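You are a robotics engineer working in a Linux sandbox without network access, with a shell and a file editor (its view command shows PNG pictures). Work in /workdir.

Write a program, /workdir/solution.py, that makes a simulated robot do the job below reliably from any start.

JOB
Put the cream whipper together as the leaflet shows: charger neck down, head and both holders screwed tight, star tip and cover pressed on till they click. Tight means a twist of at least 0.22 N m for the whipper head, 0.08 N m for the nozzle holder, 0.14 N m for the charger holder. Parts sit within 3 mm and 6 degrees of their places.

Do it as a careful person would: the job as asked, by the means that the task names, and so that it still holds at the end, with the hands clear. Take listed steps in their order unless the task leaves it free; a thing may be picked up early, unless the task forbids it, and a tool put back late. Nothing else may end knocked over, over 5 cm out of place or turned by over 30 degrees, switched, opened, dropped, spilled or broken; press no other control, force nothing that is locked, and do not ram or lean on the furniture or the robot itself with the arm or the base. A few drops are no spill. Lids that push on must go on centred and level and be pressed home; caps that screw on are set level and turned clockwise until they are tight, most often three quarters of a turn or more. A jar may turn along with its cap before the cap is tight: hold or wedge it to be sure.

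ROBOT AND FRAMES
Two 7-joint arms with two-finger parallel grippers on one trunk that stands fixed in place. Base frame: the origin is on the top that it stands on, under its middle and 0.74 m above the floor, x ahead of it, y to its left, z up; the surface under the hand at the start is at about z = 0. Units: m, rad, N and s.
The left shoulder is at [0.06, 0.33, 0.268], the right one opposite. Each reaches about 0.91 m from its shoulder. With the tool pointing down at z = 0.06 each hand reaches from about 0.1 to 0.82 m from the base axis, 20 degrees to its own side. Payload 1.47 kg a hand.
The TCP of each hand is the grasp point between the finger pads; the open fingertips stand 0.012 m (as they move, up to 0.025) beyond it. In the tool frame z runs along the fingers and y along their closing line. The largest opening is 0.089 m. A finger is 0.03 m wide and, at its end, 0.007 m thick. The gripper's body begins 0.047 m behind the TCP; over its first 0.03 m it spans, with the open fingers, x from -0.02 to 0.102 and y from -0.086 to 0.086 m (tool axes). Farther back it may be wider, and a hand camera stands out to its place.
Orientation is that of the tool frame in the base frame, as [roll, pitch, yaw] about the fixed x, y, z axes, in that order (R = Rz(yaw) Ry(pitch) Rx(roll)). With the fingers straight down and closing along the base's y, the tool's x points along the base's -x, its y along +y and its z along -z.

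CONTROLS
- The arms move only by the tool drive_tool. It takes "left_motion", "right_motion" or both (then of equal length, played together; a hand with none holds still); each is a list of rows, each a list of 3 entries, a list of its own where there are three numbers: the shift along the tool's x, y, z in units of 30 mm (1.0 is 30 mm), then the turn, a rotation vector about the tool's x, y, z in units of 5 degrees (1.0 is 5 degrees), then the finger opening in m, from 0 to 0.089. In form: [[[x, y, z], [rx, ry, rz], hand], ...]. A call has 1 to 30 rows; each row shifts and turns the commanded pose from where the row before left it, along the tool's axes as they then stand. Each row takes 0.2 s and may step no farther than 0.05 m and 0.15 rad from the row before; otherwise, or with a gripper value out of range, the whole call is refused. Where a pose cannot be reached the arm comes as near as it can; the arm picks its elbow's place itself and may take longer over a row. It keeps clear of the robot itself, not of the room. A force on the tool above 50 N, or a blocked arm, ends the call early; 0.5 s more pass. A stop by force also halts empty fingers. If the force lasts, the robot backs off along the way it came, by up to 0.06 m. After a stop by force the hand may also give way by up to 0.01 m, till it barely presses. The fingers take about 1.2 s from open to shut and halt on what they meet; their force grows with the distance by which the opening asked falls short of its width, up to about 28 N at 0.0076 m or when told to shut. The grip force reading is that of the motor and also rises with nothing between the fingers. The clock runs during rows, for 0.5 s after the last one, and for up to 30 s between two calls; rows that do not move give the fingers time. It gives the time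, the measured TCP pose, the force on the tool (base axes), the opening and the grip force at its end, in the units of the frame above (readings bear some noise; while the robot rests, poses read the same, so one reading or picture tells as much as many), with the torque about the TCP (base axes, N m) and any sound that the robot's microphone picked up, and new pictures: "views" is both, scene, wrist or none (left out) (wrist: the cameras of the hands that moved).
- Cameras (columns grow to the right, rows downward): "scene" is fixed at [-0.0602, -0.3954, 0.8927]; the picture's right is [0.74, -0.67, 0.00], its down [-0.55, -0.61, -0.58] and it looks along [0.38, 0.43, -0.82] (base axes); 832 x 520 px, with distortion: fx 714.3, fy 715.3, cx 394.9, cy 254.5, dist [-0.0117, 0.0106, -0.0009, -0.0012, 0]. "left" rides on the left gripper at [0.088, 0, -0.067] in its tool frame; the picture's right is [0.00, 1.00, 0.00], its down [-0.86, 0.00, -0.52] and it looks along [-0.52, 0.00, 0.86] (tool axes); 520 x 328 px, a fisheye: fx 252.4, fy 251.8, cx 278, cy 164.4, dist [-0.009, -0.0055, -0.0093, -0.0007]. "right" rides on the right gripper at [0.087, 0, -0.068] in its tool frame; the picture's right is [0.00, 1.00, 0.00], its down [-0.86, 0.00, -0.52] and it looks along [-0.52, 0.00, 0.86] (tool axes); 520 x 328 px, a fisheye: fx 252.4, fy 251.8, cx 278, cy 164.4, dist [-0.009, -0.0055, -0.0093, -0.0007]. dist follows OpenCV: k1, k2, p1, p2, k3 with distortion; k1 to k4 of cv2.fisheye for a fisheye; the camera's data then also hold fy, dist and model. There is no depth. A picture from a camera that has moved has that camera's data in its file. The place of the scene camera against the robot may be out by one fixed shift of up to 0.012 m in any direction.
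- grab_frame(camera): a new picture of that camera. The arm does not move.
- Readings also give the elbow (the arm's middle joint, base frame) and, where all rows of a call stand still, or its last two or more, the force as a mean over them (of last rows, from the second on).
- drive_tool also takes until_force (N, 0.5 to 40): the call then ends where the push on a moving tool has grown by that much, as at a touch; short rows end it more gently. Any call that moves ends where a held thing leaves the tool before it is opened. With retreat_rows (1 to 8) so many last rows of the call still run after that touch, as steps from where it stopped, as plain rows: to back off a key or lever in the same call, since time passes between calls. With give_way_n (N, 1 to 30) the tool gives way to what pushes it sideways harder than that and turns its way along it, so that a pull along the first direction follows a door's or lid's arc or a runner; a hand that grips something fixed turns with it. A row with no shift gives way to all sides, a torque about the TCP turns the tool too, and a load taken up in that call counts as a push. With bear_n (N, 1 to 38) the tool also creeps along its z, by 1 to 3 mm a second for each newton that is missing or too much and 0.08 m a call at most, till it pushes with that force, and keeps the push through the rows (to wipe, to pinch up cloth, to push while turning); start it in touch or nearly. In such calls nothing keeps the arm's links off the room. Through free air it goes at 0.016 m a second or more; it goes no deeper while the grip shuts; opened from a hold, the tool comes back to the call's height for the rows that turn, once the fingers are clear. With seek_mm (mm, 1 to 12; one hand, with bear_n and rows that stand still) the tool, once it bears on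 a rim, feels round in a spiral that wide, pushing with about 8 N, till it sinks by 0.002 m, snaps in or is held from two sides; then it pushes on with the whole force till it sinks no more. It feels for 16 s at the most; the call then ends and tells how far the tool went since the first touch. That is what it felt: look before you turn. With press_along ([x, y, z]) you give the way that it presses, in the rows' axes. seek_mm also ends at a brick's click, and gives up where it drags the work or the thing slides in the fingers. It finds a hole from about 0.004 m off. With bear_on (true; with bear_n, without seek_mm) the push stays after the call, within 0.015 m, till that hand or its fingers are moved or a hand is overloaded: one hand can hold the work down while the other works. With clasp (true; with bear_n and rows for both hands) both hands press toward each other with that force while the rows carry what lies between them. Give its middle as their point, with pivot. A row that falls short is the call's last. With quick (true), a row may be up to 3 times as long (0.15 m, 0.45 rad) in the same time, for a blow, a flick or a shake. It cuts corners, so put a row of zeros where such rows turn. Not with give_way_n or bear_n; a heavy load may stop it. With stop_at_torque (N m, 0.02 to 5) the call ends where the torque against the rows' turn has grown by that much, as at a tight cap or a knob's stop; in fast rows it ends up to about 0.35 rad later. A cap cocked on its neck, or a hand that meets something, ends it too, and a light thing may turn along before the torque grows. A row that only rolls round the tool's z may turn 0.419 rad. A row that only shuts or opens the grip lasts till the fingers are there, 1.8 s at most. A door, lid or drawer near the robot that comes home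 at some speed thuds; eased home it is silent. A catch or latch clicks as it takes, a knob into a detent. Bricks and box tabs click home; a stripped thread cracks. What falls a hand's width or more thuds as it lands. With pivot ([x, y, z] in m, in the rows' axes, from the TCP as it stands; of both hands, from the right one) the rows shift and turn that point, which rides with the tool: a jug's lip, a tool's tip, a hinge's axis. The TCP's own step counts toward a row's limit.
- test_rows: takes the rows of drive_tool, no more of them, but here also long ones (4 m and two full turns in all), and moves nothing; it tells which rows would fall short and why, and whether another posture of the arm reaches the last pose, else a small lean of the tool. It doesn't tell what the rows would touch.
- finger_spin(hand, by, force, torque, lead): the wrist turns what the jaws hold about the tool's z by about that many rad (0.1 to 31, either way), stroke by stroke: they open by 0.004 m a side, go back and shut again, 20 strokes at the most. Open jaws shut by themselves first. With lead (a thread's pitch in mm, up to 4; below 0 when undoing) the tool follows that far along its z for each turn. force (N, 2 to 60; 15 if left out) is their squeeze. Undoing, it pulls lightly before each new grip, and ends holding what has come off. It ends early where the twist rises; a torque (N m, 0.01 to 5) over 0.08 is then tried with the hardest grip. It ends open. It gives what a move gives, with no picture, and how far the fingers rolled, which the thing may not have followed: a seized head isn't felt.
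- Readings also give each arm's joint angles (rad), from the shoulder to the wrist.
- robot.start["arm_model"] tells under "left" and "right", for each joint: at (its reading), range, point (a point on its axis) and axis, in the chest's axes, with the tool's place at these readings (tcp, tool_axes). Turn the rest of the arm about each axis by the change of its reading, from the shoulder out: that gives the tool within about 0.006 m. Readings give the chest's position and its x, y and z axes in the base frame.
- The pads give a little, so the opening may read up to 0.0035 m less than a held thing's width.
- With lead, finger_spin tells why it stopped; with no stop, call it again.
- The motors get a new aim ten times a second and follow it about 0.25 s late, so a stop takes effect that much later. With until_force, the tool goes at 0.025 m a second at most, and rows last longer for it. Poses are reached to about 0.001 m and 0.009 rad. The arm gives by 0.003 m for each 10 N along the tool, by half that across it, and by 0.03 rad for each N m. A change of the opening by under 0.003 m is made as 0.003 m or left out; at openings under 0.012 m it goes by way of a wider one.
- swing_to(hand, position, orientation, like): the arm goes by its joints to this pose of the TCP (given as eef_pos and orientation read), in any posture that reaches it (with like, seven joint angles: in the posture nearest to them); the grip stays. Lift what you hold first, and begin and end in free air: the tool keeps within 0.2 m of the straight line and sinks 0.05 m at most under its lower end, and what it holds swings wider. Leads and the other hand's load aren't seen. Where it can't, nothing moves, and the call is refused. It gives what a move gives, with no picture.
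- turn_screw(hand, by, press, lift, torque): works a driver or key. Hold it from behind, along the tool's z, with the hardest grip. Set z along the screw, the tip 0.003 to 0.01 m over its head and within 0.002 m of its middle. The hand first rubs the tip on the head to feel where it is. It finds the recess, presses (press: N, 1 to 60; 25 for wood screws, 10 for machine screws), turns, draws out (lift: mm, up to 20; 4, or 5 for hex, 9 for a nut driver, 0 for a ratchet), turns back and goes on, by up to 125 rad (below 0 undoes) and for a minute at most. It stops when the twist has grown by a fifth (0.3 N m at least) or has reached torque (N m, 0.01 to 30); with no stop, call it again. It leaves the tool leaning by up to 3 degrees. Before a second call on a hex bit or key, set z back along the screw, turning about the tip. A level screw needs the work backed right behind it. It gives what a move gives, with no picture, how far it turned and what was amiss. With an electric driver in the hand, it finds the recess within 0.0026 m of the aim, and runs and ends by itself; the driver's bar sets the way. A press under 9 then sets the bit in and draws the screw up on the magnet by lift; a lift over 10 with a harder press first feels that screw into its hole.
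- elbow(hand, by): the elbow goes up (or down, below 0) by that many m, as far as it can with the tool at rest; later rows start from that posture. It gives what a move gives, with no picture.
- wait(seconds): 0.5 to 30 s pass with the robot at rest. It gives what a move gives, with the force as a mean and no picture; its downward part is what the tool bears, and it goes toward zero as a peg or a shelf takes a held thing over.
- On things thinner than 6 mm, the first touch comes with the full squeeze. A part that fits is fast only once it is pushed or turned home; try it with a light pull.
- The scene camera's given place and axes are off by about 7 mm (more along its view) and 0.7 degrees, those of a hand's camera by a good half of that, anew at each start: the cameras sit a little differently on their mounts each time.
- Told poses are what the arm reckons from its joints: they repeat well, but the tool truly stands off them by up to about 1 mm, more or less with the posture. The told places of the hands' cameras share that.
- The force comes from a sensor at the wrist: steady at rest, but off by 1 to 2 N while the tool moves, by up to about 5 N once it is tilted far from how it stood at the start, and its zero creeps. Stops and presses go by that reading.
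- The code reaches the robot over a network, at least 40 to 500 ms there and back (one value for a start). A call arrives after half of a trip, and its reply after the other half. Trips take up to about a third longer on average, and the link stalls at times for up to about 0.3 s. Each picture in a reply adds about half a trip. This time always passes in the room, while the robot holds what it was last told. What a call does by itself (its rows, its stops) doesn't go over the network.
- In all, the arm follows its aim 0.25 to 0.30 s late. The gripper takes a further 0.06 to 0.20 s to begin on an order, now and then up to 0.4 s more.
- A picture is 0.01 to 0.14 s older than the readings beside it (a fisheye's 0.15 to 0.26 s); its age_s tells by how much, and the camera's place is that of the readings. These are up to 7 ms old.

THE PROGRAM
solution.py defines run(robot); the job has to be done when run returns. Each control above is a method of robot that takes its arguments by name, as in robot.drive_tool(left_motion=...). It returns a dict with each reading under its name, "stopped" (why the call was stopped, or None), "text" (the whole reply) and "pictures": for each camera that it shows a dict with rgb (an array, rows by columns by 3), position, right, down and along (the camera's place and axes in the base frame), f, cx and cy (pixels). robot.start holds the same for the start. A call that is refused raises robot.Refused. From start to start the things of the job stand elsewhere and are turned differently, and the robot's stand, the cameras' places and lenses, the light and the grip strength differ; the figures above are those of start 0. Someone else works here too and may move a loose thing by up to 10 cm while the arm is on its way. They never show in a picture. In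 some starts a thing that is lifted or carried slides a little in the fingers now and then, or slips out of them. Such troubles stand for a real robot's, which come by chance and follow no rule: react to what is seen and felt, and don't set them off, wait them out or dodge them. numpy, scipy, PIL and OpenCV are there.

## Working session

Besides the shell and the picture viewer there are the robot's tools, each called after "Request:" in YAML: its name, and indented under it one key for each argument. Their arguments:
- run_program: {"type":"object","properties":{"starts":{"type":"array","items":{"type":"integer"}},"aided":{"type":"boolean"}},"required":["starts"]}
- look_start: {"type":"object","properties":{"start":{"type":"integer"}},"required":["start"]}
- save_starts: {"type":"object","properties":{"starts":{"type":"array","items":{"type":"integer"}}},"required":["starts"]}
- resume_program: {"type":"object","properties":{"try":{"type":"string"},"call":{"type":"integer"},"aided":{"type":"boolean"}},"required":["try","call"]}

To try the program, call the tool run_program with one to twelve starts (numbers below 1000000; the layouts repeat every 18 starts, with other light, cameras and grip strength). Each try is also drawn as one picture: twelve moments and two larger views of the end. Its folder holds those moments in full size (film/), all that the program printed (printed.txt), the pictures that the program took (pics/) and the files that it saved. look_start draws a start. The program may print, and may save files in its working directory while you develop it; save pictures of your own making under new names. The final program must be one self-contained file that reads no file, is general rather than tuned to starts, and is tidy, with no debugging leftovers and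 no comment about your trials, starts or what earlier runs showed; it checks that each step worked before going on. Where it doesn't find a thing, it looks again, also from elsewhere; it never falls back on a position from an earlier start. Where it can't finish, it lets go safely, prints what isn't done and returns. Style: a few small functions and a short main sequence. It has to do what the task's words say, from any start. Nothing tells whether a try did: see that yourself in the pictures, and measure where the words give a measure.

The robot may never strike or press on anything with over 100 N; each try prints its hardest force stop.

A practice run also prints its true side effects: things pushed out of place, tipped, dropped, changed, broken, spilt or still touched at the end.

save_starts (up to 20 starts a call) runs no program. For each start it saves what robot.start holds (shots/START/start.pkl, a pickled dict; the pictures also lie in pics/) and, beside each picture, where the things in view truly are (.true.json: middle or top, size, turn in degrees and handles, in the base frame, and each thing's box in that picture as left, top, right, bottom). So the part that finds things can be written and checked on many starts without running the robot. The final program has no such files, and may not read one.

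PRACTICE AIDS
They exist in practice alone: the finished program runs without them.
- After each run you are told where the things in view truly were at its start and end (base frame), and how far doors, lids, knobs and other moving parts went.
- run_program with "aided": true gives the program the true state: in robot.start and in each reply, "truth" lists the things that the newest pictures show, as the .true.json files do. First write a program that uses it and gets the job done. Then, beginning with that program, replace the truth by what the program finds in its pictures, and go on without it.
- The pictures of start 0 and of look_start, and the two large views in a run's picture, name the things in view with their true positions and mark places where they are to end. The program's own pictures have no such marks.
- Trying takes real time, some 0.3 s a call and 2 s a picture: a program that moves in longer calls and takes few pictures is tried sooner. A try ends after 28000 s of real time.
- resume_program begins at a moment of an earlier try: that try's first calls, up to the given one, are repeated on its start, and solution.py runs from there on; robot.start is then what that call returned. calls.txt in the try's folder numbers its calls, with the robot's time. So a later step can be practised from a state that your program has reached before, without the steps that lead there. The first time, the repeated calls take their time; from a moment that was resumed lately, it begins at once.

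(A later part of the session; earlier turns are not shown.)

```bash
cd /workdir && ls && wc -l src/*.py whip.py && cat build.sh && cat src/a_geometry.py src/b_shapes.py
```

```text
D.pkl
D2.pkl
__pycache__
build.sh
cal0.py
cam0.pkl
col.pkl
col.py
data.py
dev.py
ex1.py
ex2.py
exp.py
fake.py
found.pkl
furn.pkl
geo.py
gt.pkl
gt.py
gt0.pkl
kin.py
lg.sh
lib0.py
o1.txt
o2.txt
pics
plan_test.py
prof.json
prof.py
rec.py
runs
shots
solution.py
src
src_ctx4
start0
sub.py
survey_exp.py
t1.py
t10.py
t11.py
t12.py
t13.py
t14.py
t15.py
t16.py
t2.py
t3.py
t4.py
t5.py
t6.py
t7.py
t8.py
t9.py
v
whip.py
xcell.py
   209 src/a_geometry.py
    72 src/b_shapes.py
   185 src/c_vision.py
   193 src/cc_search.py
   218 src/d_arms.py
   155 src/e_tracking.py
   214 src/f_handling.py
   310 src/g_steps.py
  1556 whip.py
  3112 total
#!/bin/bash
cat /workdir/src/*.py > /workdir/whip.py
import collections
import contextlib
import copy
import functools
import itertools

import cv2
import numpy as np
from scipy import ndimage
from scipy.sparse import csgraph
from scipy.spatial.transform import Rotation

MM = 0.001
X, Y, Z = np.eye(3)
inv, norm, rad = np.linalg.inv, np.linalg.norm, np.radians
RNG = np.random.default_rng(0)


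class Trouble(Exception):
    """A step did not go as planned."""


# ---------------------------------------------------------------- geometry

def turn(vector):
    return Rotation.from_rotvec(vector).as_matrix()


def frame(origin=(0, 0, 0), axes=np.eye(3)):
    pose = np.tile(np.eye(4), np.broadcast_shapes(np.shape(origin)[:-1], np.shape(axes)[:-2]) + (1, 1))
    pose[..., :3, :3], pose[..., :3, 3] = axes, origin
    return pose


def unit(vector):
    return vector / np.maximum(norm(vector, axis=-1, keepdims=True), 1e-12)


def axes_from(z, x):
    """Axes with the given z, and with x as near to the given x as can be."""
    z = unit(np.asarray(z, float))
    y = unit(np.cross(z, x))
    return np.array([np.cross(y, z), y, z]).T


def heading(angle):
    return np.stack([np.cos(angle), np.sin(angle), 0 * angle], -1)


def place(pose, points):
    return (pose[..., :3, :3] @ points.swapaxes(-1, -2) + pose[..., :3, 3:]).swapaxes(-1, -2)


def shifted(pose, by):
    return frame(pose[..., :3, 3] + by, pose[..., :3, :3])


def twisted(pose, twist, about=None):
    """The pose shifted by twist[:3] and turned by twist[3:] about a point."""
    about = pose[:3, 3] if about is None else about
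    return frame(about + twist[:3], turn(twist[3:])) @ frame(-about) @ pose


def grid(*ranges):
    return np.stack(np.meshgrid(*ranges, indexing="ij"), -1)


def spread(a, b, step):
    """Evenly spaced points between a and b."""
    count = max(1, round(norm(b - a) / step))
    return a + (b - a) * (np.arange(count)[:, None] + 0.5) / count


class Lathe:
    """A turned solid. Its outline is (radius, height) in mm, counterclockwise."""
    CELL, MARGIN = 0.2 * MM, 4 * MM

    def __init__(self, *outline):
        self.outline = np.array(outline, float) * MM
        self.sides = [(a, b) for a, b in zip(self.outline, np.roll(self.outline, -1, 0)) if a[0] + b[0] > 0]
        self.radius, self.height = self.outline.max(0)
        self.low = np.array([0, self.outline[:, 1].min() - self.MARGIN])
        cells = grid(*[np.arange(a, b + self.MARGIN, self.CELL) for a, b in zip(self.low, self.outline.max(0))])
        gap, inside = np.inf, False
        for a, b in self.sides:
            along = np.clip((cells - a) @ (b - a) / ((b - a) @ (b - a)), 0, 1)[..., None]
            gap = np.minimum(gap, norm(cells - a - along * (b - a), axis=-1))
            if a[1] != b[1]:
                wall = np.interp(cells[..., 1], *np.array(sorted([a[::-1].tolist(), b[::-1].tolist()])).T)
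                inside ^= ((a[1] > cells[..., 1]) != (b[1] > cells[..., 1])) & (cells[..., 0] < wall)
        self.field = np.where(inside, -gap, gap)
        self.surface = np.vstack([self.ring(r, z, 4 * MM) for a, b in self.sides for r, z in spread(a, b, 4 * MM)])

    @staticmethod
    def ring(radius, height, step):
        count = int(np.clip(2 * np.pi * radius / step, 8, 48))
        return heading(np.arange(count) * 2 * np.pi / count) * radius + height * Z

    def gap(self, points):
        cell = (np.stack([np.hypot(points[..., 0], points[..., 1]), points[..., 2]], -1) - self.low) / self.CELL
        near = np.clip(cell, 0, np.array(self.field.shape) - 1)
        index = (near + 0.5).astype(int)
        return self.field[index[..., 0], index[..., 1]] + norm(cell - near, axis=-1) * self.CELL

    def contour(self, eye, step=2 * MM):
        """Points and tangents of the rims and the outline as seen from eye."""
        normals = [unit(np.array([b[1] - a[1], a[0] - b[0]])) for a, b in self.sides]
        reach, bearing = np.hypot(*eye[:2]), np.arctan2(eye[1], eye[0])
        points, tangents = [], []
        for k, ((a, b), normal) in enumerate(zip(self.sides, normals)):
            level = normal @ (a - [0, eye[2]])
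            if abs(level) < abs(normal[0]) * reach and normal @ [1, 0] > 0:
                for out in heading(bearing + np.array([1, -1]) * np.arccos(level / (normal[0] * reach))):
                    line = spread(a, b, step) @ [out, Z]
                    points.append(line)
                    tangents.append(np.tile(unit((b - a) @ [out, Z]), (len(line), 1)))
            before = normals[k - 1]
            if a[0] > 0 and before[0] * normal[1] > before[1] * normal[0]:
                rim = self.ring(*a, step)
                sight = np.c_[rim[:, :2] @ eye[:2] / a[0] - a[0], np.full(len(rim), eye[2] - a[1])]
                faces = (sight @ before > 0).astype(int) + (sight @ normal > 0)
                rim = rim[(faces == 1) | (faces == 2) & (before @ normal < 0.5)]
                points.append(rim)
                tangents.append(unit(np.cross(Z, rim)))
        return np.vstack(points), np.vstack(tangents)


class Box:
    """A block between two corners, in mm."""

    def __init__(self, low, high):
        self.low, self.high = np.array(low) * MM, np.array(high) * MM

    @property
    def surface(self):
        step = max(self.high - self.low) / 9
        cells = grid(*[np.linspace(a, b, 2 + int((b - a) / step)) for a, b in zip(self.low, self.high)]).reshape(-1, 3)
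        return cells[self.gap(cells) > -1e-6]

    def gap(self, points):
        out = np.maximum(self.low - points, points - self.high)
        return norm(np.maximum(out, 0), axis=-1) + np.minimum(out.max(-1), 0)

    def contour(self, eye, step=8 * MM):
        """Points and tangents of those edges of the top face that stand against the background."""
        corners = np.array([self.low, self.high])[[[0, 0, 1], [1, 0, 1], [1, 1, 1], [0, 1, 1]], range(3)]
        points, tangents = [np.zeros((0, 3))], [np.zeros((0, 3))]
        for a, b in zip(corners, np.roll(corners, -1, 0)):
            if np.cross(b - a, Z) @ (eye - a) < 0 < eye[2] - a[2]:
                points.append(spread(a, b, step))
                tangents.append(np.tile(unit(b - a), (len(points[-1]), 1)))
        return np.vstack(points), np.vstack(tangents)


class Balls:
    """A chain of spheres."""

    def __init__(self, centres, radius):
        self.centres, self.radius = centres, radius
        self.surface = np.vstack([centres + radius * side for side in (X, Y, Z, -X, -Y, -Z)])

    def gap(self, points):
        return norm(points[..., None, :] - self.centres, axis=-1).min(-1) - self.radius


class Thing:
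    """Solids, each with its own frame, that move as one."""

    def __init__(self, name, solids, pose=np.eye(4)):
        self.name, self.solids, self.pose = name, solids, pose
        self.surface = np.vstack([place(at, solid.surface) for solid, at in solids])
        self.corners = [place(at, grid(*zip(solid.surface.min(0) - 2 * MM, solid.surface.max(0) + 2 * MM)).reshape(-1, 3))
                        for solid, at in solids]
        self.middle = (self.surface.min(0) + self.surface.max(0)) / 2
        self.size = norm(self.surface - self.middle, axis=1).max() + 3 * MM

    def at(self, pose):
        other = copy.copy(self)
        other.pose = pose
        return other

    @property
    def centre(self):
        return self.pose[:3, :3] @ self.middle + self.pose[:3, 3]

    @property
    def axis(self):
        return self.pose[:3, 2]

    def gap(self, points, within=0.03):
        """How far the points lie from the thing; far ones count as `within`."""
        flat = points.reshape(-1, 3).T
        gaps = np.full(flat.shape[1], float(within))
        for (solid, at), corners in zip(self.solids, self.corners):
            box, near = place(self.pose, corners), np.ones(len(gaps), bool)
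            for values, low, high in zip(flat, box.min(0) - within, box.max(0) + within):
                near &= (low < values) & (values < high)
            if near.any():
                gaps[near] = np.minimum(gaps[near], solid.gap(place(inv(self.pose @ at), flat.T[near])))
        return gaps.reshape(points.shape[:-1])

    def contour(self, eye):
        points, tangents = [], []
        for solid, at in self.solids:
            pose = self.pose @ at
            p, t = solid.contour((eye - pose[:3, 3]) @ pose[:3, :3])
            points.append(place(pose, p))
            tangents.append(t @ pose[:3, :3].T)
        return np.vstack(points), np.vstack(tangents)


# ---------------------------------------------------------------- the things of the job, in mm

HERE = np.eye(4)


def mm(x=0, y=0, z=0, axes=np.eye(3)):
    return frame(np.array([x, y, z]) * MM, axes)


def rod(a, b, radius):
    a, b = np.array(a, float), np.array(b, float)
    length = norm(b - a)
    return Lathe((0, 0), (radius, 0), (radius, length), (0, length)), mm(*a, axes_from(b - a, X))


def pipe(inner, outer, low, high):
    return Lathe((inner, low), (outer, low), (outer, high), (inner, high))


def turned(name, *outline):
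    return Thing(name, [(Lathe(*outline), HERE)])


NOZZLE_PORT, CHARGER_PORT = -17.6, 14.3
BOTTLE = turned("bottle", (0, 0), (29.3, 0), (29.3, 10), (26, 10), (26, 93.5), (21.2, 106), (21.2, 118), (18.2, 118),
                (18.2, 4), (0, 4))
SLEEVE = turned("sleeve", (27.3, 0), (29.5, 0), (29.5, 45), (27.3, 45))
TUBE = turned("measuring tube", (12.3, 0), (15, 0), (17, 4), (17, 35.4), (21.2, 35.4), (21.2, 37.4), (14.6, 37.4),
              (14.6, 49.4), (12.3, 49.4))
GASKET = turned("gasket", (16.3, 0), (21.4, 0), (21.4, 5), (16.3, 5))
HEAD = Thing("head", [(Lathe((23, 0), (28.7, 0), (28.7, 32.3), (0, 32.3), (0, 29), (23, 29)), HERE),
                      (Lathe((6.1, 32), (10.2, 32), (10.2, 47.4), (8, 47.4), (8, 55.4), (6.1, 55.4)), mm(NOZZLE_PORT)),
                      (pipe(10.1, 11.9, 32, 57.4), mm(CHARGER_PORT)),
                      rod((0, 21, 36.4), (0, 34.7, 35.3), 3), rod((0, 34.7, 35.3), (0, 46.3, 8.1), 3)])
PISTON = turned("piston", (0, 0), (4.5, 0), (4.5, 26.5), (4.8, 27.5), (4.8, 38), (0, 38))
NOZZLE_HOLDER = turned("nozzle holder", (9.5, 0), (11.2, 0), (11.2, 30), (5.6, 30), (5.6, 38), (0, 38), (0, 26), (9.5, 26))
CHARGER = turned("charger", (0, 0), (3.6, 0), (3.6, 8), (8.8, 17.7), (8.8, 58.8), (7.7, 61.6), (4.1, 64.6), (0, 65))
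CHARGER_HOLDER = turned("charger holder", (13.4, 0), (14.9, 0), (14.9, 66.2), (11.4, 70), (0, 70), (0, 66), (13.4, 64))
TIP = turned("star tip", (7, 0), (9.6, 0), (9.6, 12), (7.4, 12), (7, 23.7), (3.8, 36), (2.8, 36), (5.5, 23.7), (5.5, 12), (7, 12))
COVER = turned("cover", (9.2, 0), (10.2, 0), (10.2, 29), (0, 29), (0, 27.5), (9.2, 27.5))
PARTS = {part.name: part for part in (BOTTLE, SLEEVE, TUBE, GASKET, HEAD, PISTON, NOZZLE_HOLDER, CHARGER, CHARGER_HOLDER, TIP, COVER)}

BOARD = (Box((-135, -100, 0), (135, 100, 9)), HERE)
LEFT_BOARD = Thing("left board", [BOARD, (Lathe((0, 9), (18.3, 9), (18.3, 19), (15, 19), (15, 23.5), (0, 23.5)), mm(55, 50))])
RIGHT_BOARD = Thing("right board", [BOARD, (pipe(10.3, 15.8, 9, 37.5), mm(0, 55)), (pipe(6.8, 11.2, 9, 24.5), mm(-78, 55))])
LEAFLET = Thing("leaflet", [(Box((0, -210, -4), (300, 210, 0)), mm(0, 0, 5.5, turn(-rad(60) * Y)))])
WALL = Thing("wall and shelf", [(Box((205, -900, 0), (400, 900, 900)), HERE), (Box((60, 0, 550), (220, 700, 900)), HERE),
                                (Box((-80, 0, 660), (220, 700, 900)), HERE)])
TABLE = Thing("table", [(Box((-900, -900, -100), (900, 900, 0)), HERE)])
UNSEEN = Thing("what may stand there", [(Box((100, -700, 0), (700, 700, 150)), HERE), (Box((530, -700, 0), (700, 700, 280)), HERE)])
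TRUNK = Thing("trunk", [(Box((-100, -50, 0), (56, 50, 115)), HERE), (Box((-25, -25, 0), (25, 25, 900)), HERE),
                        *[(Balls(spread(0 * Z, 0.3 * Z, 0.02), 0.065), mm(60, side * 330, -10)) for side in (1, -1)]])


def fingertip(opening):
    """How far the fingertips stand beyond the TCP, in m."""
    return np.sqrt(0.055 ** 2 - (opening / 2 - 0.009) ** 2) - 0.030


@functools.cache
def gripper(opening):
    half, tip = opening / 2, fingertip(opening * MM) / MM
    finger = [(Box((-15, half, tip - 40), (15, half + 7, tip)), HERE),
              (Box((-12, half + 7, tip - 40), (12, half + 13, tip - 10)), HERE),
              (Box((-8, -9, 0), (8, 6, 47)), mm(0, half + 9, tip - 41, axes_from([0, 1, -1.05], X))),
              (Box((-13, -7, 0), (13, 7, 55)), mm(0, half + 8, tip - 41, axes_from([0, 12 - half, -tip - 30], X)))]
    body = [Box((-28, -53, -100), (28, 53, -45)), Box((-36, -50, -150), (36, 50, -100)),
            Box((-58, -18, -120), (-28, 18, -78)), Box((70, -14, -100), (108, 14, -68)), Box((36, -6, -125), (70, 6, -85))]
    mirror = frame(axes=turn(np.pi * Z))
    return Thing("hand", finger + [(box, mirror @ at) for box, at in finger] + [(box, HERE) for box in body])
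```

```bash
cd /workdir && cat src/d_arms.py src/e_tracking.py
```

```text
# ---------------------------------------------------------------- the arms

OPEN = 0.089
DOWN = np.diag([-1.0, 1, -1])
REST = np.array([0.6, -0.2, 0, 2, 0, 1.4, 0])
STIFFNESS = np.array([0.7, 1, 1, 0.3, 1, 0.3, 0])
LINK_RADIUS = 0.06
CRUISE = 0.095


def clearance(points, things, within=0.03):
    """For each set of points, how near it comes to the things."""
    return np.min([thing.gap(points, within).min(-1) for thing in things], 0)


class Arm:
    """One arm with its gripper and camera. `load` is what it holds, placed in the tool's frame."""

    def __init__(self, cell, side):
        start = cell.robot.start
        model, chest = start["arm_model"][side], np.array(start["chest position"])
        self.cell, self.side, self.opening, self.load = cell, side, OPEN, None
        self.zero, self.limits = np.array(model["at"]), np.array(model["range"]).T
        self.points, self.axes = model["point"] + chest, unit(np.array(model["axis"]))
        self.tcp = frame(model["tcp"] + chest, Rotation.from_matrix(np.array(model["tool_axes"]).T).as_matrix())
        self.camera, self.outward = Camera(start["pictures"][side], self.pose), np.sign(self.points[0, 1])

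    def reading(self, name):
        return np.array(self.cell.state[f"{self.side}_{name}"])

    @property
    def pose(self):
        return frame(self.reading("eef_pos"), Rotation.from_euler("xyz", self.reading("orientation")).as_matrix())

    @property
    def posture(self):
        return self.reading("joint angles")

    @property
    def hand(self):
        return gripper(round(self.reading("opening") / MM)).at(self.pose)

    @property
    def body(self):
        forearm = self.links(self.posture[None])[0]
        return Thing("arm", [(Balls(np.vstack([spread(self.points[0], forearm[0], 0.04), forearm]), LINK_RADIUS), HERE)])

    def chain(self, postures):
        """The tool's poses, and the joints' places and axes."""
        poses, points, axes = np.tile(HERE, (len(postures), 1, 1)), [], []
        for angles, point, axis in zip((postures - self.zero).T, self.points, self.axes):
            points.append(place(poses, point[None])[:, 0])
            axes.append(poses[:, :3, :3] @ axis)
            poses = poses @ frame(point) @ frame(axes=turn(angles[:, None] * axis)) @ frame(-point)
        return poses @ self.tcp, np.stack(points, 1), np.stack(axes, 1)

    def links(self, postures):
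        """Centres of spheres that fill the forearm and the wrist."""
        tools, joints, _ = self.chain(postures)
        forearm = joints[:, 3, None] + (joints[:, 4] - joints[:, 3])[:, None] * np.linspace(0, 1, 9)[:, None]
        return np.concatenate([forearm, place(tools, np.outer([-0.24, -0.2], Z))], 1)

    def solve(self, goals, postures, ease=25):
        """Postures that reach the goals, found from the given ones and eased toward rest, and whether they do."""
        for step in range(ease + 12):
            tools, points, axes = self.chain(postures)
            error = np.c_[goals[..., :3, 3] - tools[:, :3, 3],
                          0.3 * Rotation.from_matrix(goals[..., :3, :3] @ tools[:, :3, :3].swapaxes(1, 2)).as_rotvec()]
            rates = np.concatenate([np.cross(axes, tools[:, None, :3, 3] - points), 0.3 * axes], 2)
            pull = (REST - postures) * STIFFNESS * 0.2 * (step < ease)
            left = error - np.einsum("nj,njk->nk", pull, rates)
            move = pull + (rates @ np.linalg.solve(rates.swapaxes(1, 2) @ rates + 1e-4 * np.eye(6), left[..., None]))[..., 0]
            move /= np.maximum(1, np.abs(move).max(1, keepdims=True) / 0.4)
            postures = np.clip(postures + move, self.limits[0] + 0.12, self.limits[1] - 0.12)
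        return postures, norm(error, axis=1) < 0.3 * MM

    def reach(self, goals, things):
        """For each goal the easiest posture that keeps the links clear, and its strain; infinite if there is none."""
        seeds = REST + [[0, 0, 0, 0, 0, 0, -2], [0] * 7, [0, 0, 0, 0, 0, 0, 2], [0, 0, 0.5, 0, 1, 0, 0], [0, 0, -0.5, 0, -1, 0, 0]]
        postures, reached = self.solve(np.repeat(goals, len(seeds), 0), np.tile(seeds, (len(goals), 1)))
        reached &= clearance(self.links(postures), things, 0.1) > LINK_RADIUS + 0.01
        near_limit = np.maximum(0.45 - np.minimum(postures - self.limits[0], self.limits[1] - postures), 0).sum(1)
        strain = np.where(reached, norm((postures - REST) * STIFFNESS, axis=1) + 3 * near_limit, np.inf)
        best = strain.reshape(-1, len(seeds)).argmin(1) + len(seeds) * np.arange(len(goals))
        return postures[best], strain[best]

    @property
    def other(self):
        return next(arm for arm in self.cell.arms if arm is not self)

    @property
    def carried(self):
        return [self.load.at(self.pose @ self.load.pose)] if self.load else []

    @property
    def holding(self):
        return self.reading("opening") > self.opening + 2 * MM

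    def obstacles(self):
        return [*self.cell.room, *self.cell.things, self.other.hand, self.other.body, *self.other.carried]

    def outline(self):
        """Points on the hand and its load, in the tool's frame."""
        hand = gripper(round(self.reading("opening") / MM)).surface[::3]
        return np.vstack([hand, place(self.load.pose, self.load.surface[::3])]) if self.load else hand

    def call(self, control, **arguments):
        try:
            self.cell.state = getattr(self.cell.robot, control)(**arguments)
        except self.cell.robot.Refused as refusal:
            raise Trouble(f"the {self.side} arm refused: {refusal}")
        self.cell.clicked |= any(line.startswith("heard") and "snap" in line for line in self.cell.state["text"].splitlines())
        return self.cell.state["stopped"]

    def drive(self, rows, **options):
        """Play rows of (shift, turn) in the tool's axes; returns why they were stopped, if they were."""
        rows = [[list(shift / 0.03), list(rotation / rad(5)), float(self.opening)] for shift, rotation in rows]
        return self.call("drive_tool", **{f"{self.side}_motion": rows}, **options)

    def line(self, goal, step=0.03, **options):
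        """Move the tool straight to the goal; returns why it was stopped, if it was."""
        way = inv(self.pose) @ goal
        rotation = Rotation.from_matrix(way[:3, :3]).as_rotvec()
        count = int(max(min(norm(way[:3, 3]) / step, 29), norm(rotation) / 0.12)) + 1
        return self.drive([(way[:3, 3] @ turn(rotation * k / count) / count, rotation / count) for k in range(count)], **options)

    def grip(self, opening):
        opening = min(max(opening, 0), OPEN)
        if opening != self.opening:
            self.opening = opening
            self.drive([(0 * Z, 0 * Z)] * 2)

    def route(self, goal, effort):
        """Postures that lead to the goal posture through free air; none if there is no way."""
        ends, outline, things = np.array([self.posture, goal]), self.outline(), self.obstacles()

        def room(postures):
            """For each posture: the hand's height, its distance from things, and that of the links."""
            points = place(self.chain(postures)[0], outline)
            return np.c_[points[..., 2].min(1), clearance(points, things), clearance(self.links(postures), things, 0.1)]

        least = np.minimum(room(ends).min(0) * [0.85, 0.7, 0.9], [CRUISE - 0.012, 0.02, LINK_RADIUS])
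        free = functools.cache(lambda a, b: (room(spread(stops[a], stops[b], 0.04)) > least).all())
        eased = [shifted(tool, up * Z - back * tool[:3, 2]) for up in (0, 0.04, 0.12) for back in (0, 0.05, 0.12)
                 for tool in self.chain(ends)[0]]
        hubs = [[swivel, -0.3, 0, 2.1, 0, 1.2, end[6]] for swivel in (-0.8, -0.2, 0.4, 1) for end in ends]
        stops, more = ends, np.vstack([self.solve(np.array(eased[2:]), np.tile(ends, (8, 1)), 0)[0], hubs])
        for _ in range(effort):
            stops = np.vstack([stops, more[(room(more) > least).all(1)]])
            lengths = norm(stops[:, None] - stops, axis=2) + 0.1
            while (onward := csgraph.dijkstra(lengths, indices=1, return_predecessors=True)[1])[0] >= 0:
                way = [0]
                while way[-1] != 1 and free(way[-1], onward[way[-1]]):
                    way.append(onward[way[-1]])
                if way[-1] == 1:
                    return stops[way]
                lengths[way[-1], onward[way[-1]]] = lengths[onward[way[-1]], way[-1]] = np.inf
            more = np.clip(RNG.normal(RNG.choice(stops, 30), 0.35), self.limits[0] + 0.15, self.limits[1] - 0.15)
        return []

    def swing(self, postures):
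        """Travel through the postures, in stages so short that the arm keeps to the checked way."""
        for a, b in itertools.pairwise(postures):
            count = int(np.abs((b - a) / [0.8, 0.6, 0.8, 0.6, 0.8, 0.8, 2]).max()) + 1
            for stage in a + (b - a) * np.arange(1, count + 1)[:, None] / count:
                tool = self.chain(stage[None])[0][0]
                if self.call("swing_to", hand=self.side, position=list(tool[:3, 3]), like=list(stage),
                             orientation=list(Rotation.from_matrix(tool[:3, :3]).as_euler("xyz"))):
                    raise Trouble(self.cell.state["stopped"])

    def go(self, goals, costs=0, within=0.015):
        """Travel to the cheapest of the goals that is clear and in easy reach, and return its number."""
        costs, options = np.zeros(len(goals)) + costs, []
        order = np.argsort(costs)[:np.isfinite(costs).sum()]
        for batch in np.array_split(order, len(order) // 60 + 1):
            if len(options) > 5 and options[5][0] < costs[batch[0]] + 0.5:
                break
            batch = batch[clearance(place(goals[batch], self.outline()), self.obstacles()) > within]
            postures, strain = self.reach(goals[batch], self.obstacles())
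            totals = costs[batch] + 0.3 * strain + 0.1 * strain ** 2 + 0.05 * norm(postures - self.posture, axis=1)
            options = sorted(options + [option for option in zip(totals, batch, postures) if np.isfinite(option[0])])
        for effort in (1, 4):
            for _, number, posture in options[:6]:
                if len(way := self.route(posture, effort)):
                    self.swing(way)
                    return number
        raise Trouble(f"the {self.side} arm finds no free way")

    def raised(self, tool):
        """The tool pose moved up till the hand and its load are above all that lies about."""
        points = place(tool, self.outline())
        lifts = (max(CRUISE - points[:, 2].min(), 0) + np.arange(0, 0.13, 0.01))[:, None] * Z
        return shifted(tool, lifts[clearance(points + lifts[:, None], [TABLE, *self.cell.parts.values()], 0.015).argmax()])

    def rise(self):
        for _ in range(3):
            if norm(self.raised(self.pose) - self.pose) < 5 * MM or not self.line(self.raised(self.pose)):
                return

    def park(self):
        goal = frame((0.22, self.outward * 0.52, 0.35), turn(self.outward * rad(90) * Z) @ DOWN)
        if norm(goal - self.pose) > 0.05:
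            self.rise()
            self.go(goal[None])

    def look(self):
        self.call("wait", seconds=0.5)
        return View(self.cell.robot.grab_frame(camera=self.side)["pictures"][self.side], self.camera, self.hand, self.other.hand)

    def viewpoints(self, target, *options):
        """Tool poses that show the target, for all choices of (bearing, angle of height, distance, roll, aim)."""
        choices = grid(*options).reshape(-1, 5)
        bearing, height, distance, roll, aim = choices.T[..., None]
        axes = turn(bearing * Z) @ turn(-height * Y) @ np.array([-Y, Z, -X]).T @ turn(roll * Z) @ turn(-aim * X)
        back = heading(bearing[:, 0]) * np.cos(height) + Z * np.sin(height)
        return frame(target + distance * back, axes) @ inv(self.camera.mount), choices


# ---------------------------------------------------------------- keeping track of things

SEEN = 0.3
# Where a hand looks from in a survey: x, outward y and height of the tool in m, and its yaw and tilt in degrees.
SURVEY = [(0.36, 0.06, 0.26, 0, 0), (0.36, 0.24, 0.26, 10, -20), (0.34, 0.2, 0.24, 80, 0), (0.36, 0.36, 0.26, 100, -25),
          (0.33, 0.26, 0.26, 160, 0), (0.36, 0.06, 0.26, 190, -15), (0.24, 0.14, 0.26, 270, 10), (0.34, 0.32, 0.26, 290, 0)]


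class Cell:
    """The robot and what is known of the things about it. `seats` holds the parts that are on the whipper, in its frame."""

    def __init__(self, robot):
        self.robot, self.state, self.clicked = robot, robot.start, False
        self.room, self.furniture = [TABLE, TRUNK, WALL.at(frame(0.43 * X)), UNSEEN], []
        self.parts, self.seats = {}, {}
        self.arms = [Arm(self, side) for side in ("left", "right")]

    @property
    def things(self):
        return [*self.furniture, *self.parts.values()]

    @property
    def whipper(self):
        return self.parts["bottle"]

    def piece(self, name):
        return PARTS[name].at(self.whipper.pose @ self.seats[name])

    def model(self, name):
        if name != "bottle" or not self.seats:
            return PARTS[name]
        return Thing("whipper", BOTTLE.solids + [(solid, seat @ at) for piece, seat in self.seats.items()
                                                 for solid, at in PARTS[piece].solids])

    def mount(self, name, seat):
        """Count the part as a piece of the whipper, or no longer so if there is no seat."""
        self.parts.pop(name, None)
        self.seats = {piece: pose for piece, pose in {**self.seats, name: seat}.items() if pose is not None}
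        self.parts["bottle"] = self.model("bottle").at(self.whipper.pose)

    def face(self, pose):
        """Give the whipper the heading of that pose of its head."""
        self.whipper.pose = frame(self.whipper.pose[:3, 3], axes_from(Z, pose[:3, 0]))

    def scene(self, name):
        return Scene(self.furniture, [part for other, part in self.parts.items() if other != name])

    def nearest_arm(self, point):
        return min(self.arms, key=lambda arm: norm(arm.points[0] - point) + 9 * bool(arm.load))

    def park(self):
        for arm in sorted(self.arms, key=lambda arm: -arm.pose[2, 3]):
            arm.park()


def survey(cell, again=False):
    """Look over the whole table and find what is missing; from other places when it is done again."""
    views = []
    for arm in cell.arms:
        if not arm.load:
            arm.other.park()
            arm.rise()
            arm.grip(OPEN)
            for x, y, z, yaw, tilt in SURVEY + again * RNG.uniform(-1, 1, (len(SURVEY), 5)) * [0.03, 0.05, 0.02, 30, 8]:
                axes = turn(arm.outward * rad(yaw) * Z) @ turn(-rad(tilt) * Y) @ DOWN
                with contextlib.suppress(Trouble):
                    arm.go(frame([(x, arm.outward * y, z + up) for up in (0, 0.05, 0.1)], axes), np.arange(3))
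                    views.append(arm.look())
    if not cell.furniture:
        cell.furniture = find_furniture(views)
        front = cell.furniture[2].pose
        cell.room = [TABLE, TRUNK, WALL.at(frame(front[:3, 3] * [1, 1, 0], axes_from(Z, front[:3, 0])))]
    known = {*cell.parts, *cell.seats, *[arm.load.name for arm in cell.arms if arm.load]}
    for name in [name for name in COLOURS if name in PARTS and name not in known]:
        note(cell, name, *search(views, cell.model(name), cell.scene(name)), SEEN - 0.05)


def note(cell, name, score, part, least=SEEN):
    if score > least:
        cell.parts[name] = settled(part, cell.scene(name)) if name == "bottle" else part


def apart(angles, other):
    return np.abs((angles - other + np.pi) % (2 * np.pi) - np.pi)


def bearing(vector):
    return np.arctan2(vector[..., 1], vector[..., 0])


def look_round(cell, part):
    """Close pictures of a part from three sides; a lying one is seen from both its ends."""
    target = part.centre + 0.04 * Z * (part.name == "whipper")
    arm, height = cell.nearest_arm(target), rad(58 if target[2] < 0.08 else 34)
    arm.other.park()
    arm.rise()
    arm.grip(OPEN)
    goals, choices = arm.viewpoints(target, rad(np.arange(0, 360, 20)), height + rad([0, 12, -12]), [0.19, 0.23], [0], [0, 0.3])
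    costs = 2 * np.abs(choices[:, 1] - height) + 8 * choices[:, 2] + 0.5 * choices[:, 4]
    costs += 20 * np.maximum(CRUISE + 0.015 - goals[:, 2, 3], 0) + 0.8 * np.abs(np.cross(heading(choices[:, 0]), part.axis)[:, 2])
    views = []
    for _ in range(3):
        chosen = arm.go(goals, costs)
        costs = costs + np.maximum(rad(100) - apart(choices[:, 0], choices[chosen, 0]), 0)
        views.append(arm.look())
    return views


def review(cell, views, name):
    """Fit a part and its neighbours to close pictures of it. What has moved is sought; the part is lost if it is not found."""
    target = cell.parts.pop(name)
    note(cell, name, *best_fit(views, [target], cell.scene(name)))
    if name not in cell.parts:
        note(cell, name, *search(views, target, cell.scene(name)))
    for other, part in list(cell.parts.items()):
        if other != name and norm((part.centre - target.centre)[:2]) < 0.15 and len(nearest_views(views, part)) > 1:
            result = refined(views, part, cell.scene(other))
            if result[0] > SEEN - 0.08:
                note(cell, other, *result, SEEN + 0.1)
            else:
                note(cell, other, *search(views, part, cell.scene(other)), SEEN + 0.1)


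def locate(cell, name):
    """Make sure where a part is, looking for it all over the table if need be. Returns close pictures of it."""
    for _ in range(5):
        if name not in cell.parts:
            survey(cell, again=True)
        if part := cell.parts.get(name):
            review(cell, views := look_round(cell, part), name)
            if name in cell.parts and norm(cell.parts[name].centre - part.centre) < 0.025:
                return views
    raise Trouble(f"the {name} is not to be found")


def watch(arm, target):
    """Bring the other hand's camera to where it sees the target from another side than this hand's does."""
    own = bearing((arm.pose @ arm.camera.mount)[:3, 3] - target)
    goals, choices = arm.other.viewpoints(target, own + rad(np.r_[-135:-44:15, 45:136:15]), rad([12, 24, 36]), [0.15, 0.18, 0.22],
                                          rad([0, 90, -90, 180]), [-0.3, 0, 0.15])
    eyes = (goals @ arm.other.camera.mount)[:, :3, 3]
    sight = target + (eyes - target)[:, None] * np.linspace(0.12, 0.9, 25)[:, None]
    blocked = np.maximum(6 * MM - clearance(sight, [arm.hand, *arm.cell.things]), 0)
    costs = 0.6 * np.abs(apart(choices[:, 0], own) - rad(100)) + np.abs(choices[:, 1] - rad(22)) + 10 * choices[:, 2]
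    arm.other.grip(OPEN)
    arm.other.go(goals, costs + 0.5 * np.abs(choices[:, 4]) + 200 * blocked, 0.022)


def sight(cell, views, thing, others=()):
    """Set a thing's place right, just before a hand goes for it."""
    others = [other for other in (*cell.things, *others) if other is not thing]
    if fit(views, {thing: LEVEL * [0.3, 0.3, 0, 0, 0, 0.15]}, others, reaches=(8, 4, 2))[0] < SEEN - 0.08:
        raise Trouble(f"the {thing.name} is not where it was")
```

```bash
cd /workdir && cat src/f_handling.py
```

```text
# ---------------------------------------------------------------- taking parts and putting them down

def bands(name):
    """Where the jaws can close on a part: (opening, offset of their middle from its axis, from height, to height)."""
    if name == "sleeve":
        return np.array([(7.3, 26.2, 0, 45), (7.3, -26.2, 0, 45)]) * MM
    return [(2 * a[0], 0, a[1], b[1]) for a, b in PARTS[name].solids[0][0].sides if a[0] == b[0] and b[1] - a[1] > 4 * MM]


@functools.cache
def holds(name):
    """Ways to hold a part: (cost, lean from its axis, width in mm, tool pose in its frame).

    The soft sleeve is pinched by its wall. The gasket creeps toward the fingertips, so it is taken deep.
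    """
    found = []
    for width, offset, low, high in bands(name):
        lean, aside, height = grid(rad(np.arange(-150, 151, 15)), np.arange(-9, 10, 3) * MM,
                                   np.arange(low - 9 * MM, high + 12 * MM, 2 * MM)).reshape(-1, 3).T
        tips = frame(np.c_[aside, 0 * aside + offset, height], turn(lean[:, None] * Y) @ DOWN)
        line = place(inv(tips), spread(low * Z, high * Z, MM))
        touch = (np.abs(line[..., 0]) < 13.5 * MM) & (-38 * MM < line[..., 2]) & (line[..., 2] < -0.4 * MM)
        length = touch.sum(1)
        off_middle = np.abs((line[..., 0] * touch).sum(1)) / np.maximum(length, 1)
        cost = (0.25 * np.abs(lean) + 0.8 * (1 - np.minimum(length / 17, 1)) + 8 * off_middle
                + 15 * np.abs(aside + 0.006 * np.sin(lean)) + (60 if name == "gasket" else -2) * height)
        tools = tips @ frame(-fingertip(width) * Z)
        found += [(cost[k], abs(lean[k]), width / MM, tools[k]) for k in np.flatnonzero(length >= min(7, touch.shape[1] - 1))]
    return found


def holds_to_fit(name):
    """The holds by which a part goes onto the whipper. The gasket stays round when the fingers' corners pinch its wall."""
    if name == "gasket":
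        return [(0, rad(30), 7, mm(2, side * 18.4, 2, turn(-rad(30) * Y) @ DOWN) @ frame([-0.015, 0, -fingertip(0.006)]) @ roll)
                for side in (1, -1) for roll in SPINS[::12]]
    return [hold for hold in holds(name) if name != "head" or hold[1] == 0]


def room_for(tools, width, spare, things, within=0.012):
    """How much room the hand has at these poses, shut and opened by `spare` mm, and on its way up from them."""
    room = np.full(len(tools), within)
    for opening, lift in [(0, 0), (spare, 0), (spare, 0.015), (spare, 0.04), (spare, 0.075)]:
        free = room > 0
        if free.any():
            points = place(shifted(tools[free], lift * Z), gripper(round(width + opening)).surface[::2])
            room[free] = np.minimum(room[free], clearance(points, things, within))
    return room


def squared(part):
    """The pose of a turned part, turned about its axis so that its y is level."""
    return frame(part.pose[:3, 3], axes_from(part.axis, Z + 0.01 * X)) if len(part.solids) == 1 else part.pose


def grasps(cell, part, holds, goals):
    """Grasps with room both where the part is and at some of its goals: (cost, tool pose, width, opening, goals' tools)."""
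    ground = [TABLE, *cell.furniture[:2]]
    near = [thing for thing in (*cell.room, *cell.things) if thing is not part and thing not in ground]
    tilt = np.arccos(np.clip(part.axis[2], -1, 1))
    ranked = [(cost + 0.5 * (lean - tilt) ** 2, *rest) for cost, lean, *rest in holds]
    for cost, width, hold in sorted(ranked, key=lambda hold: hold[0]):
        tools = squared(part) @ SPINS @ hold
        tools = tools[(tools[:, 2, 2] < -0.4) & (np.abs(tools[:, 2, 1]) < 0.13 + 0.2 * (abs(part.axis[2]) > 0.9))]
        tools = tools[clearance(place(tools, gripper(round(width)).surface[:230]), ground) > 0.8 * MM]
        tools = tools[clearance(place(tools, gripper(round(width + 3)).surface), [part]) > 0.9 * MM]
        if len(tools):
            at_goal = room_for(goals @ hold, width, 7, ground + near, 3 * MM)
            ends = (goals @ hold)[at_goal > max(MM, 0.7 * at_goal.max())]
            for spare, haste in [(16, 0), (8, 0.15)] * bool(len(ends)):
                low, room = room_for(tools, width, spare, ground, 3 * MM), room_for(tools, width, spare, near)
                costs = cost + haste + 40 * (0.012 - room) + 100 * (6 * MM - low - at_goal.max()) + 2 * np.abs(tools[:, 2, 1])
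                yield cost, [(costs[k], tools[k], width, width + spare, ends)
                             for k in np.flatnonzero((low > 1.3 * MM) & (room > 2 * MM))]


def plan_grasp(cell, part, holds, goals):
    """The best (arm, tool pose, width, opening) to take the part and bring it to one of the goals, or None."""
    things, options = [*cell.room, *cell.things], []
    for least, more in itertools.chain(grasps(cell, part, holds, goals), [(np.inf, [])]):
        options = sorted(options + more, key=lambda option: option[0])
        while options and (options[0][0] < least + 0.1 or len(options) > 150):
            batch, options = options[:16], options[16:]
            costs, tools = map(np.array, list(zip(*batch))[:2])
            strains = [np.maximum(*[arm.reach(shifted(tools, lift * Z), things)[1] for lift in (0, CRUISE)]) for arm in cell.arms]
            totals = costs + 0.15 * np.array(strains)
            for side, k in zip(*np.unravel_index(np.argsort(totals, None)[:6], totals.shape)):
                if np.isfinite(totals[side, k]) and cell.arms[side].reach(batch[k][4], things)[1].min() < 2.5:
                    return cell.arms[side], *batch[k][1:4]
    return None


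def descend(arm, tool, what):
    if arm.line(tool, until_force=5) and arm.line(tool, until_force=5) and norm((arm.pose - tool)[:3, 3]) > 3 * MM:
        raise Trouble(f"the hand met something on its way to the {what}")


def reach_for(arm, part, tool, opening):
    """Bring the open hand to the tool pose, with a last look at the part on the way."""
    hold = inv(part.pose) @ tool
    arm.other.park()
    arm.rise()
    arm.grip(opening * MM)
    arm.go(arm.raised(tool)[None], within=3 * MM)
    over = place(part.pose, part.surface)[:, 2].max() + 0.012 - place(tool, gripper(round(opening)).surface)[:, 2].min()
    arm.line(shifted(tool, over * Z))
    sight(arm.cell, [arm.look()], part)
    arm.line(shifted(part.pose @ hold, over * Z))
    descend(arm, part.pose @ hold, part.name)
    return hold


def pick(part, arm, tool, width, opening):
    hold = reach_for(arm, part, tool, opening)
    if part.name == "gasket":
        arm.line(shifted(arm.pose, -3 * MM * Z), step=MM, until_force=2)
    arm.grip((width - 8) * MM)
    if not arm.holding or arm.reading("opening") > (width + 4) * MM:
        arm.grip(opening * MM)
        raise Trouble(f"the fingers did not close well on the {part.name}")
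    arm.load = arm.cell.parts.pop(part.name).at(inv(hold))
    arm.line(shifted(arm.pose, 0.012 * Z), step=0.004)
    arm.rise()
    return arm


def release(arm):
    part, arm.load = arm.carried[0], None
    arm.grip(arm.reading("opening") + 8 * MM)
    arm.cell.parts[part.name] = part
    arm.rise()


def free_spots(cell, part):
    """Level places with room all round, the handiest first."""
    scene, spots = cell.scene(part.name), grid(np.arange(0.2, 0.47, 0.015), np.arange(-0.42, 0.43, 0.015), [0]).reshape(-1, 1, 3)
    disc = np.vstack([Lathe.ring(radius, 0, 0.01) for radius in np.arange(0.002, 0.07, 0.009)])
    floors = scene.ground(spots + disc * (part.size + 0.012) / 0.065)
    spots = (spots + floors[:, :1, None] * Z)[np.ptp(floors, axis=1) == 0]
    others = [*cell.room[1:], scene.leaflet, *scene.others]
    room = np.min([thing.gap(spots[:, 0] + 0.02 * Z, 0.1) for thing in others], 0)
    free = clearance(spots + disc * 0.8 + 3 * MM * Z, scene.boards, MM) > 0
    costs = norm(spots[:, 0] - part.centre * [1, 1, 0], axis=1) + 3 * (0.1 - room) + 0.1 * ~free
    return spots[np.argsort(costs), 0][room[np.argsort(costs)] > part.size + 0.015]


def resting_poses(part, spot):
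    """The poses in which a part is safe at the spot: standing if it is squat, or else lying."""
    if part.name in ("sleeve", "gasket", "head", "measuring tube"):
        return frame(spot) @ SPINS
    return np.array([shifted(way.pose @ spin, spot) for way in lies(part)[1:25:2] for spin in SPINS[::12]])


def put_down(arm):
    """Set the load down on a free spot, standing or lying as the hold allows."""
    cell, part, width = arm.cell, arm.carried[0], arm.reading("opening") / MM
    ways = np.array([way.pose @ spin for way in lies(part) for spin in SPINS])
    ways = ways[((ways @ inv(arm.load.pose))[:, 2, 2] < -0.4) & (np.abs((ways @ inv(arm.load.pose))[:, 2, 1]) < 0.2)]
    for spot in free_spots(cell, part)[:40:8]:
        tools = shifted(ways, spot) @ inv(arm.load.pose)
        unsafe = 2 * np.abs(ways[:, 2, 2] - resting_poses(part, spot)[0, 2, 2])
        room = room_for(shifted(tools, 2 * MM * Z), width, 8, [*cell.room, *cell.things], 3 * MM)
        with contextlib.suppress(Trouble):
            tool = tools[arm.go(shifted(tools, CRUISE * Z), np.where(room > MM, unsafe + tools[:, 2, 2], np.inf), 5 * MM)]
            arm.line(shifted(tool, 0.025 * Z))
            arm.line(shifted(tool, -3 * MM * Z), step=2 * MM, until_force=3)
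            return release(arm)
    raise Trouble(f"there is no place to put the {part.name} down")


def shift_aside(cell, part):
    """Move a part that lies badly to a free spot."""
    spots = free_spots(cell, part)
    plan = len(spots) and plan_grasp(cell, part, holds(part.name), resting_poses(part, spots[0]))
    if not plan:
        raise Trouble(f"the {part.name} cannot be grasped where it lies")
    put_down(pick(part, *plan))


def unpeg(cell, gasket):
    """Lift the gasket off its peg by a light grip from outside, and carry it low to a free spot."""
    plan = plan_grasp(cell, gasket, holds("gasket"), shifted(gasket.pose, 0.05 * Z) @ SPINS)
    if not plan:
        raise Trouble("the gasket cannot be grasped where it lies")
    arm, tool, width, opening = plan
    lifted, others = shifted(tool, 0.024 * Z), [thing for thing in (*cell.room, *cell.things) if thing is not gasket]
    points = place(lifted, gripper(round(opening)).surface[::2])
    for spot in free_spots(cell, gasket):
        way = (spot - gasket.centre) * [1, 1, 0]
        end = shifted(lifted, way + (spot[2] + MM - points[:, 2].min()) * Z)
        if (norm(way) > 0.06 and clearance(points + spread(0 * Z, way, 0.01)[:, None], others).min() > 5 * MM
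                and room_for(end[None], width, 16, others[1:])[0] > 0.5 * MM and arm.reach(end[None], others)[1][0] < 3):
            reach_for(arm, gasket, tool, opening)
            arm.grip((width - 2.2) * MM)
            arm.line(shifted(arm.pose, 0.024 * Z))
            arm.line(shifted(lifted, way), step=0.008)
            arm.line(end, step=0.004, until_force=5)
            arm.grip(opening * MM)
            gasket.pose = frame(spot)
            return arm.rise()
    raise Trouble("there is no place to put the gasket down")


def fetch(cell, name, goals):
    """Take a part so that it can go to one of the goals, shifting it first if it lies badly. Returns the arm that has it."""
    for _ in range(6):
        locate(cell, name)
        part = cell.parts[name]
        if plan := plan_grasp(cell, part, holds_to_fit(name), goals):
            return pick(part, *plan)
        (unpeg if name == "gasket" else shift_aside)(cell, part)
    raise Trouble(f"the {name} cannot be taken the right way")
```

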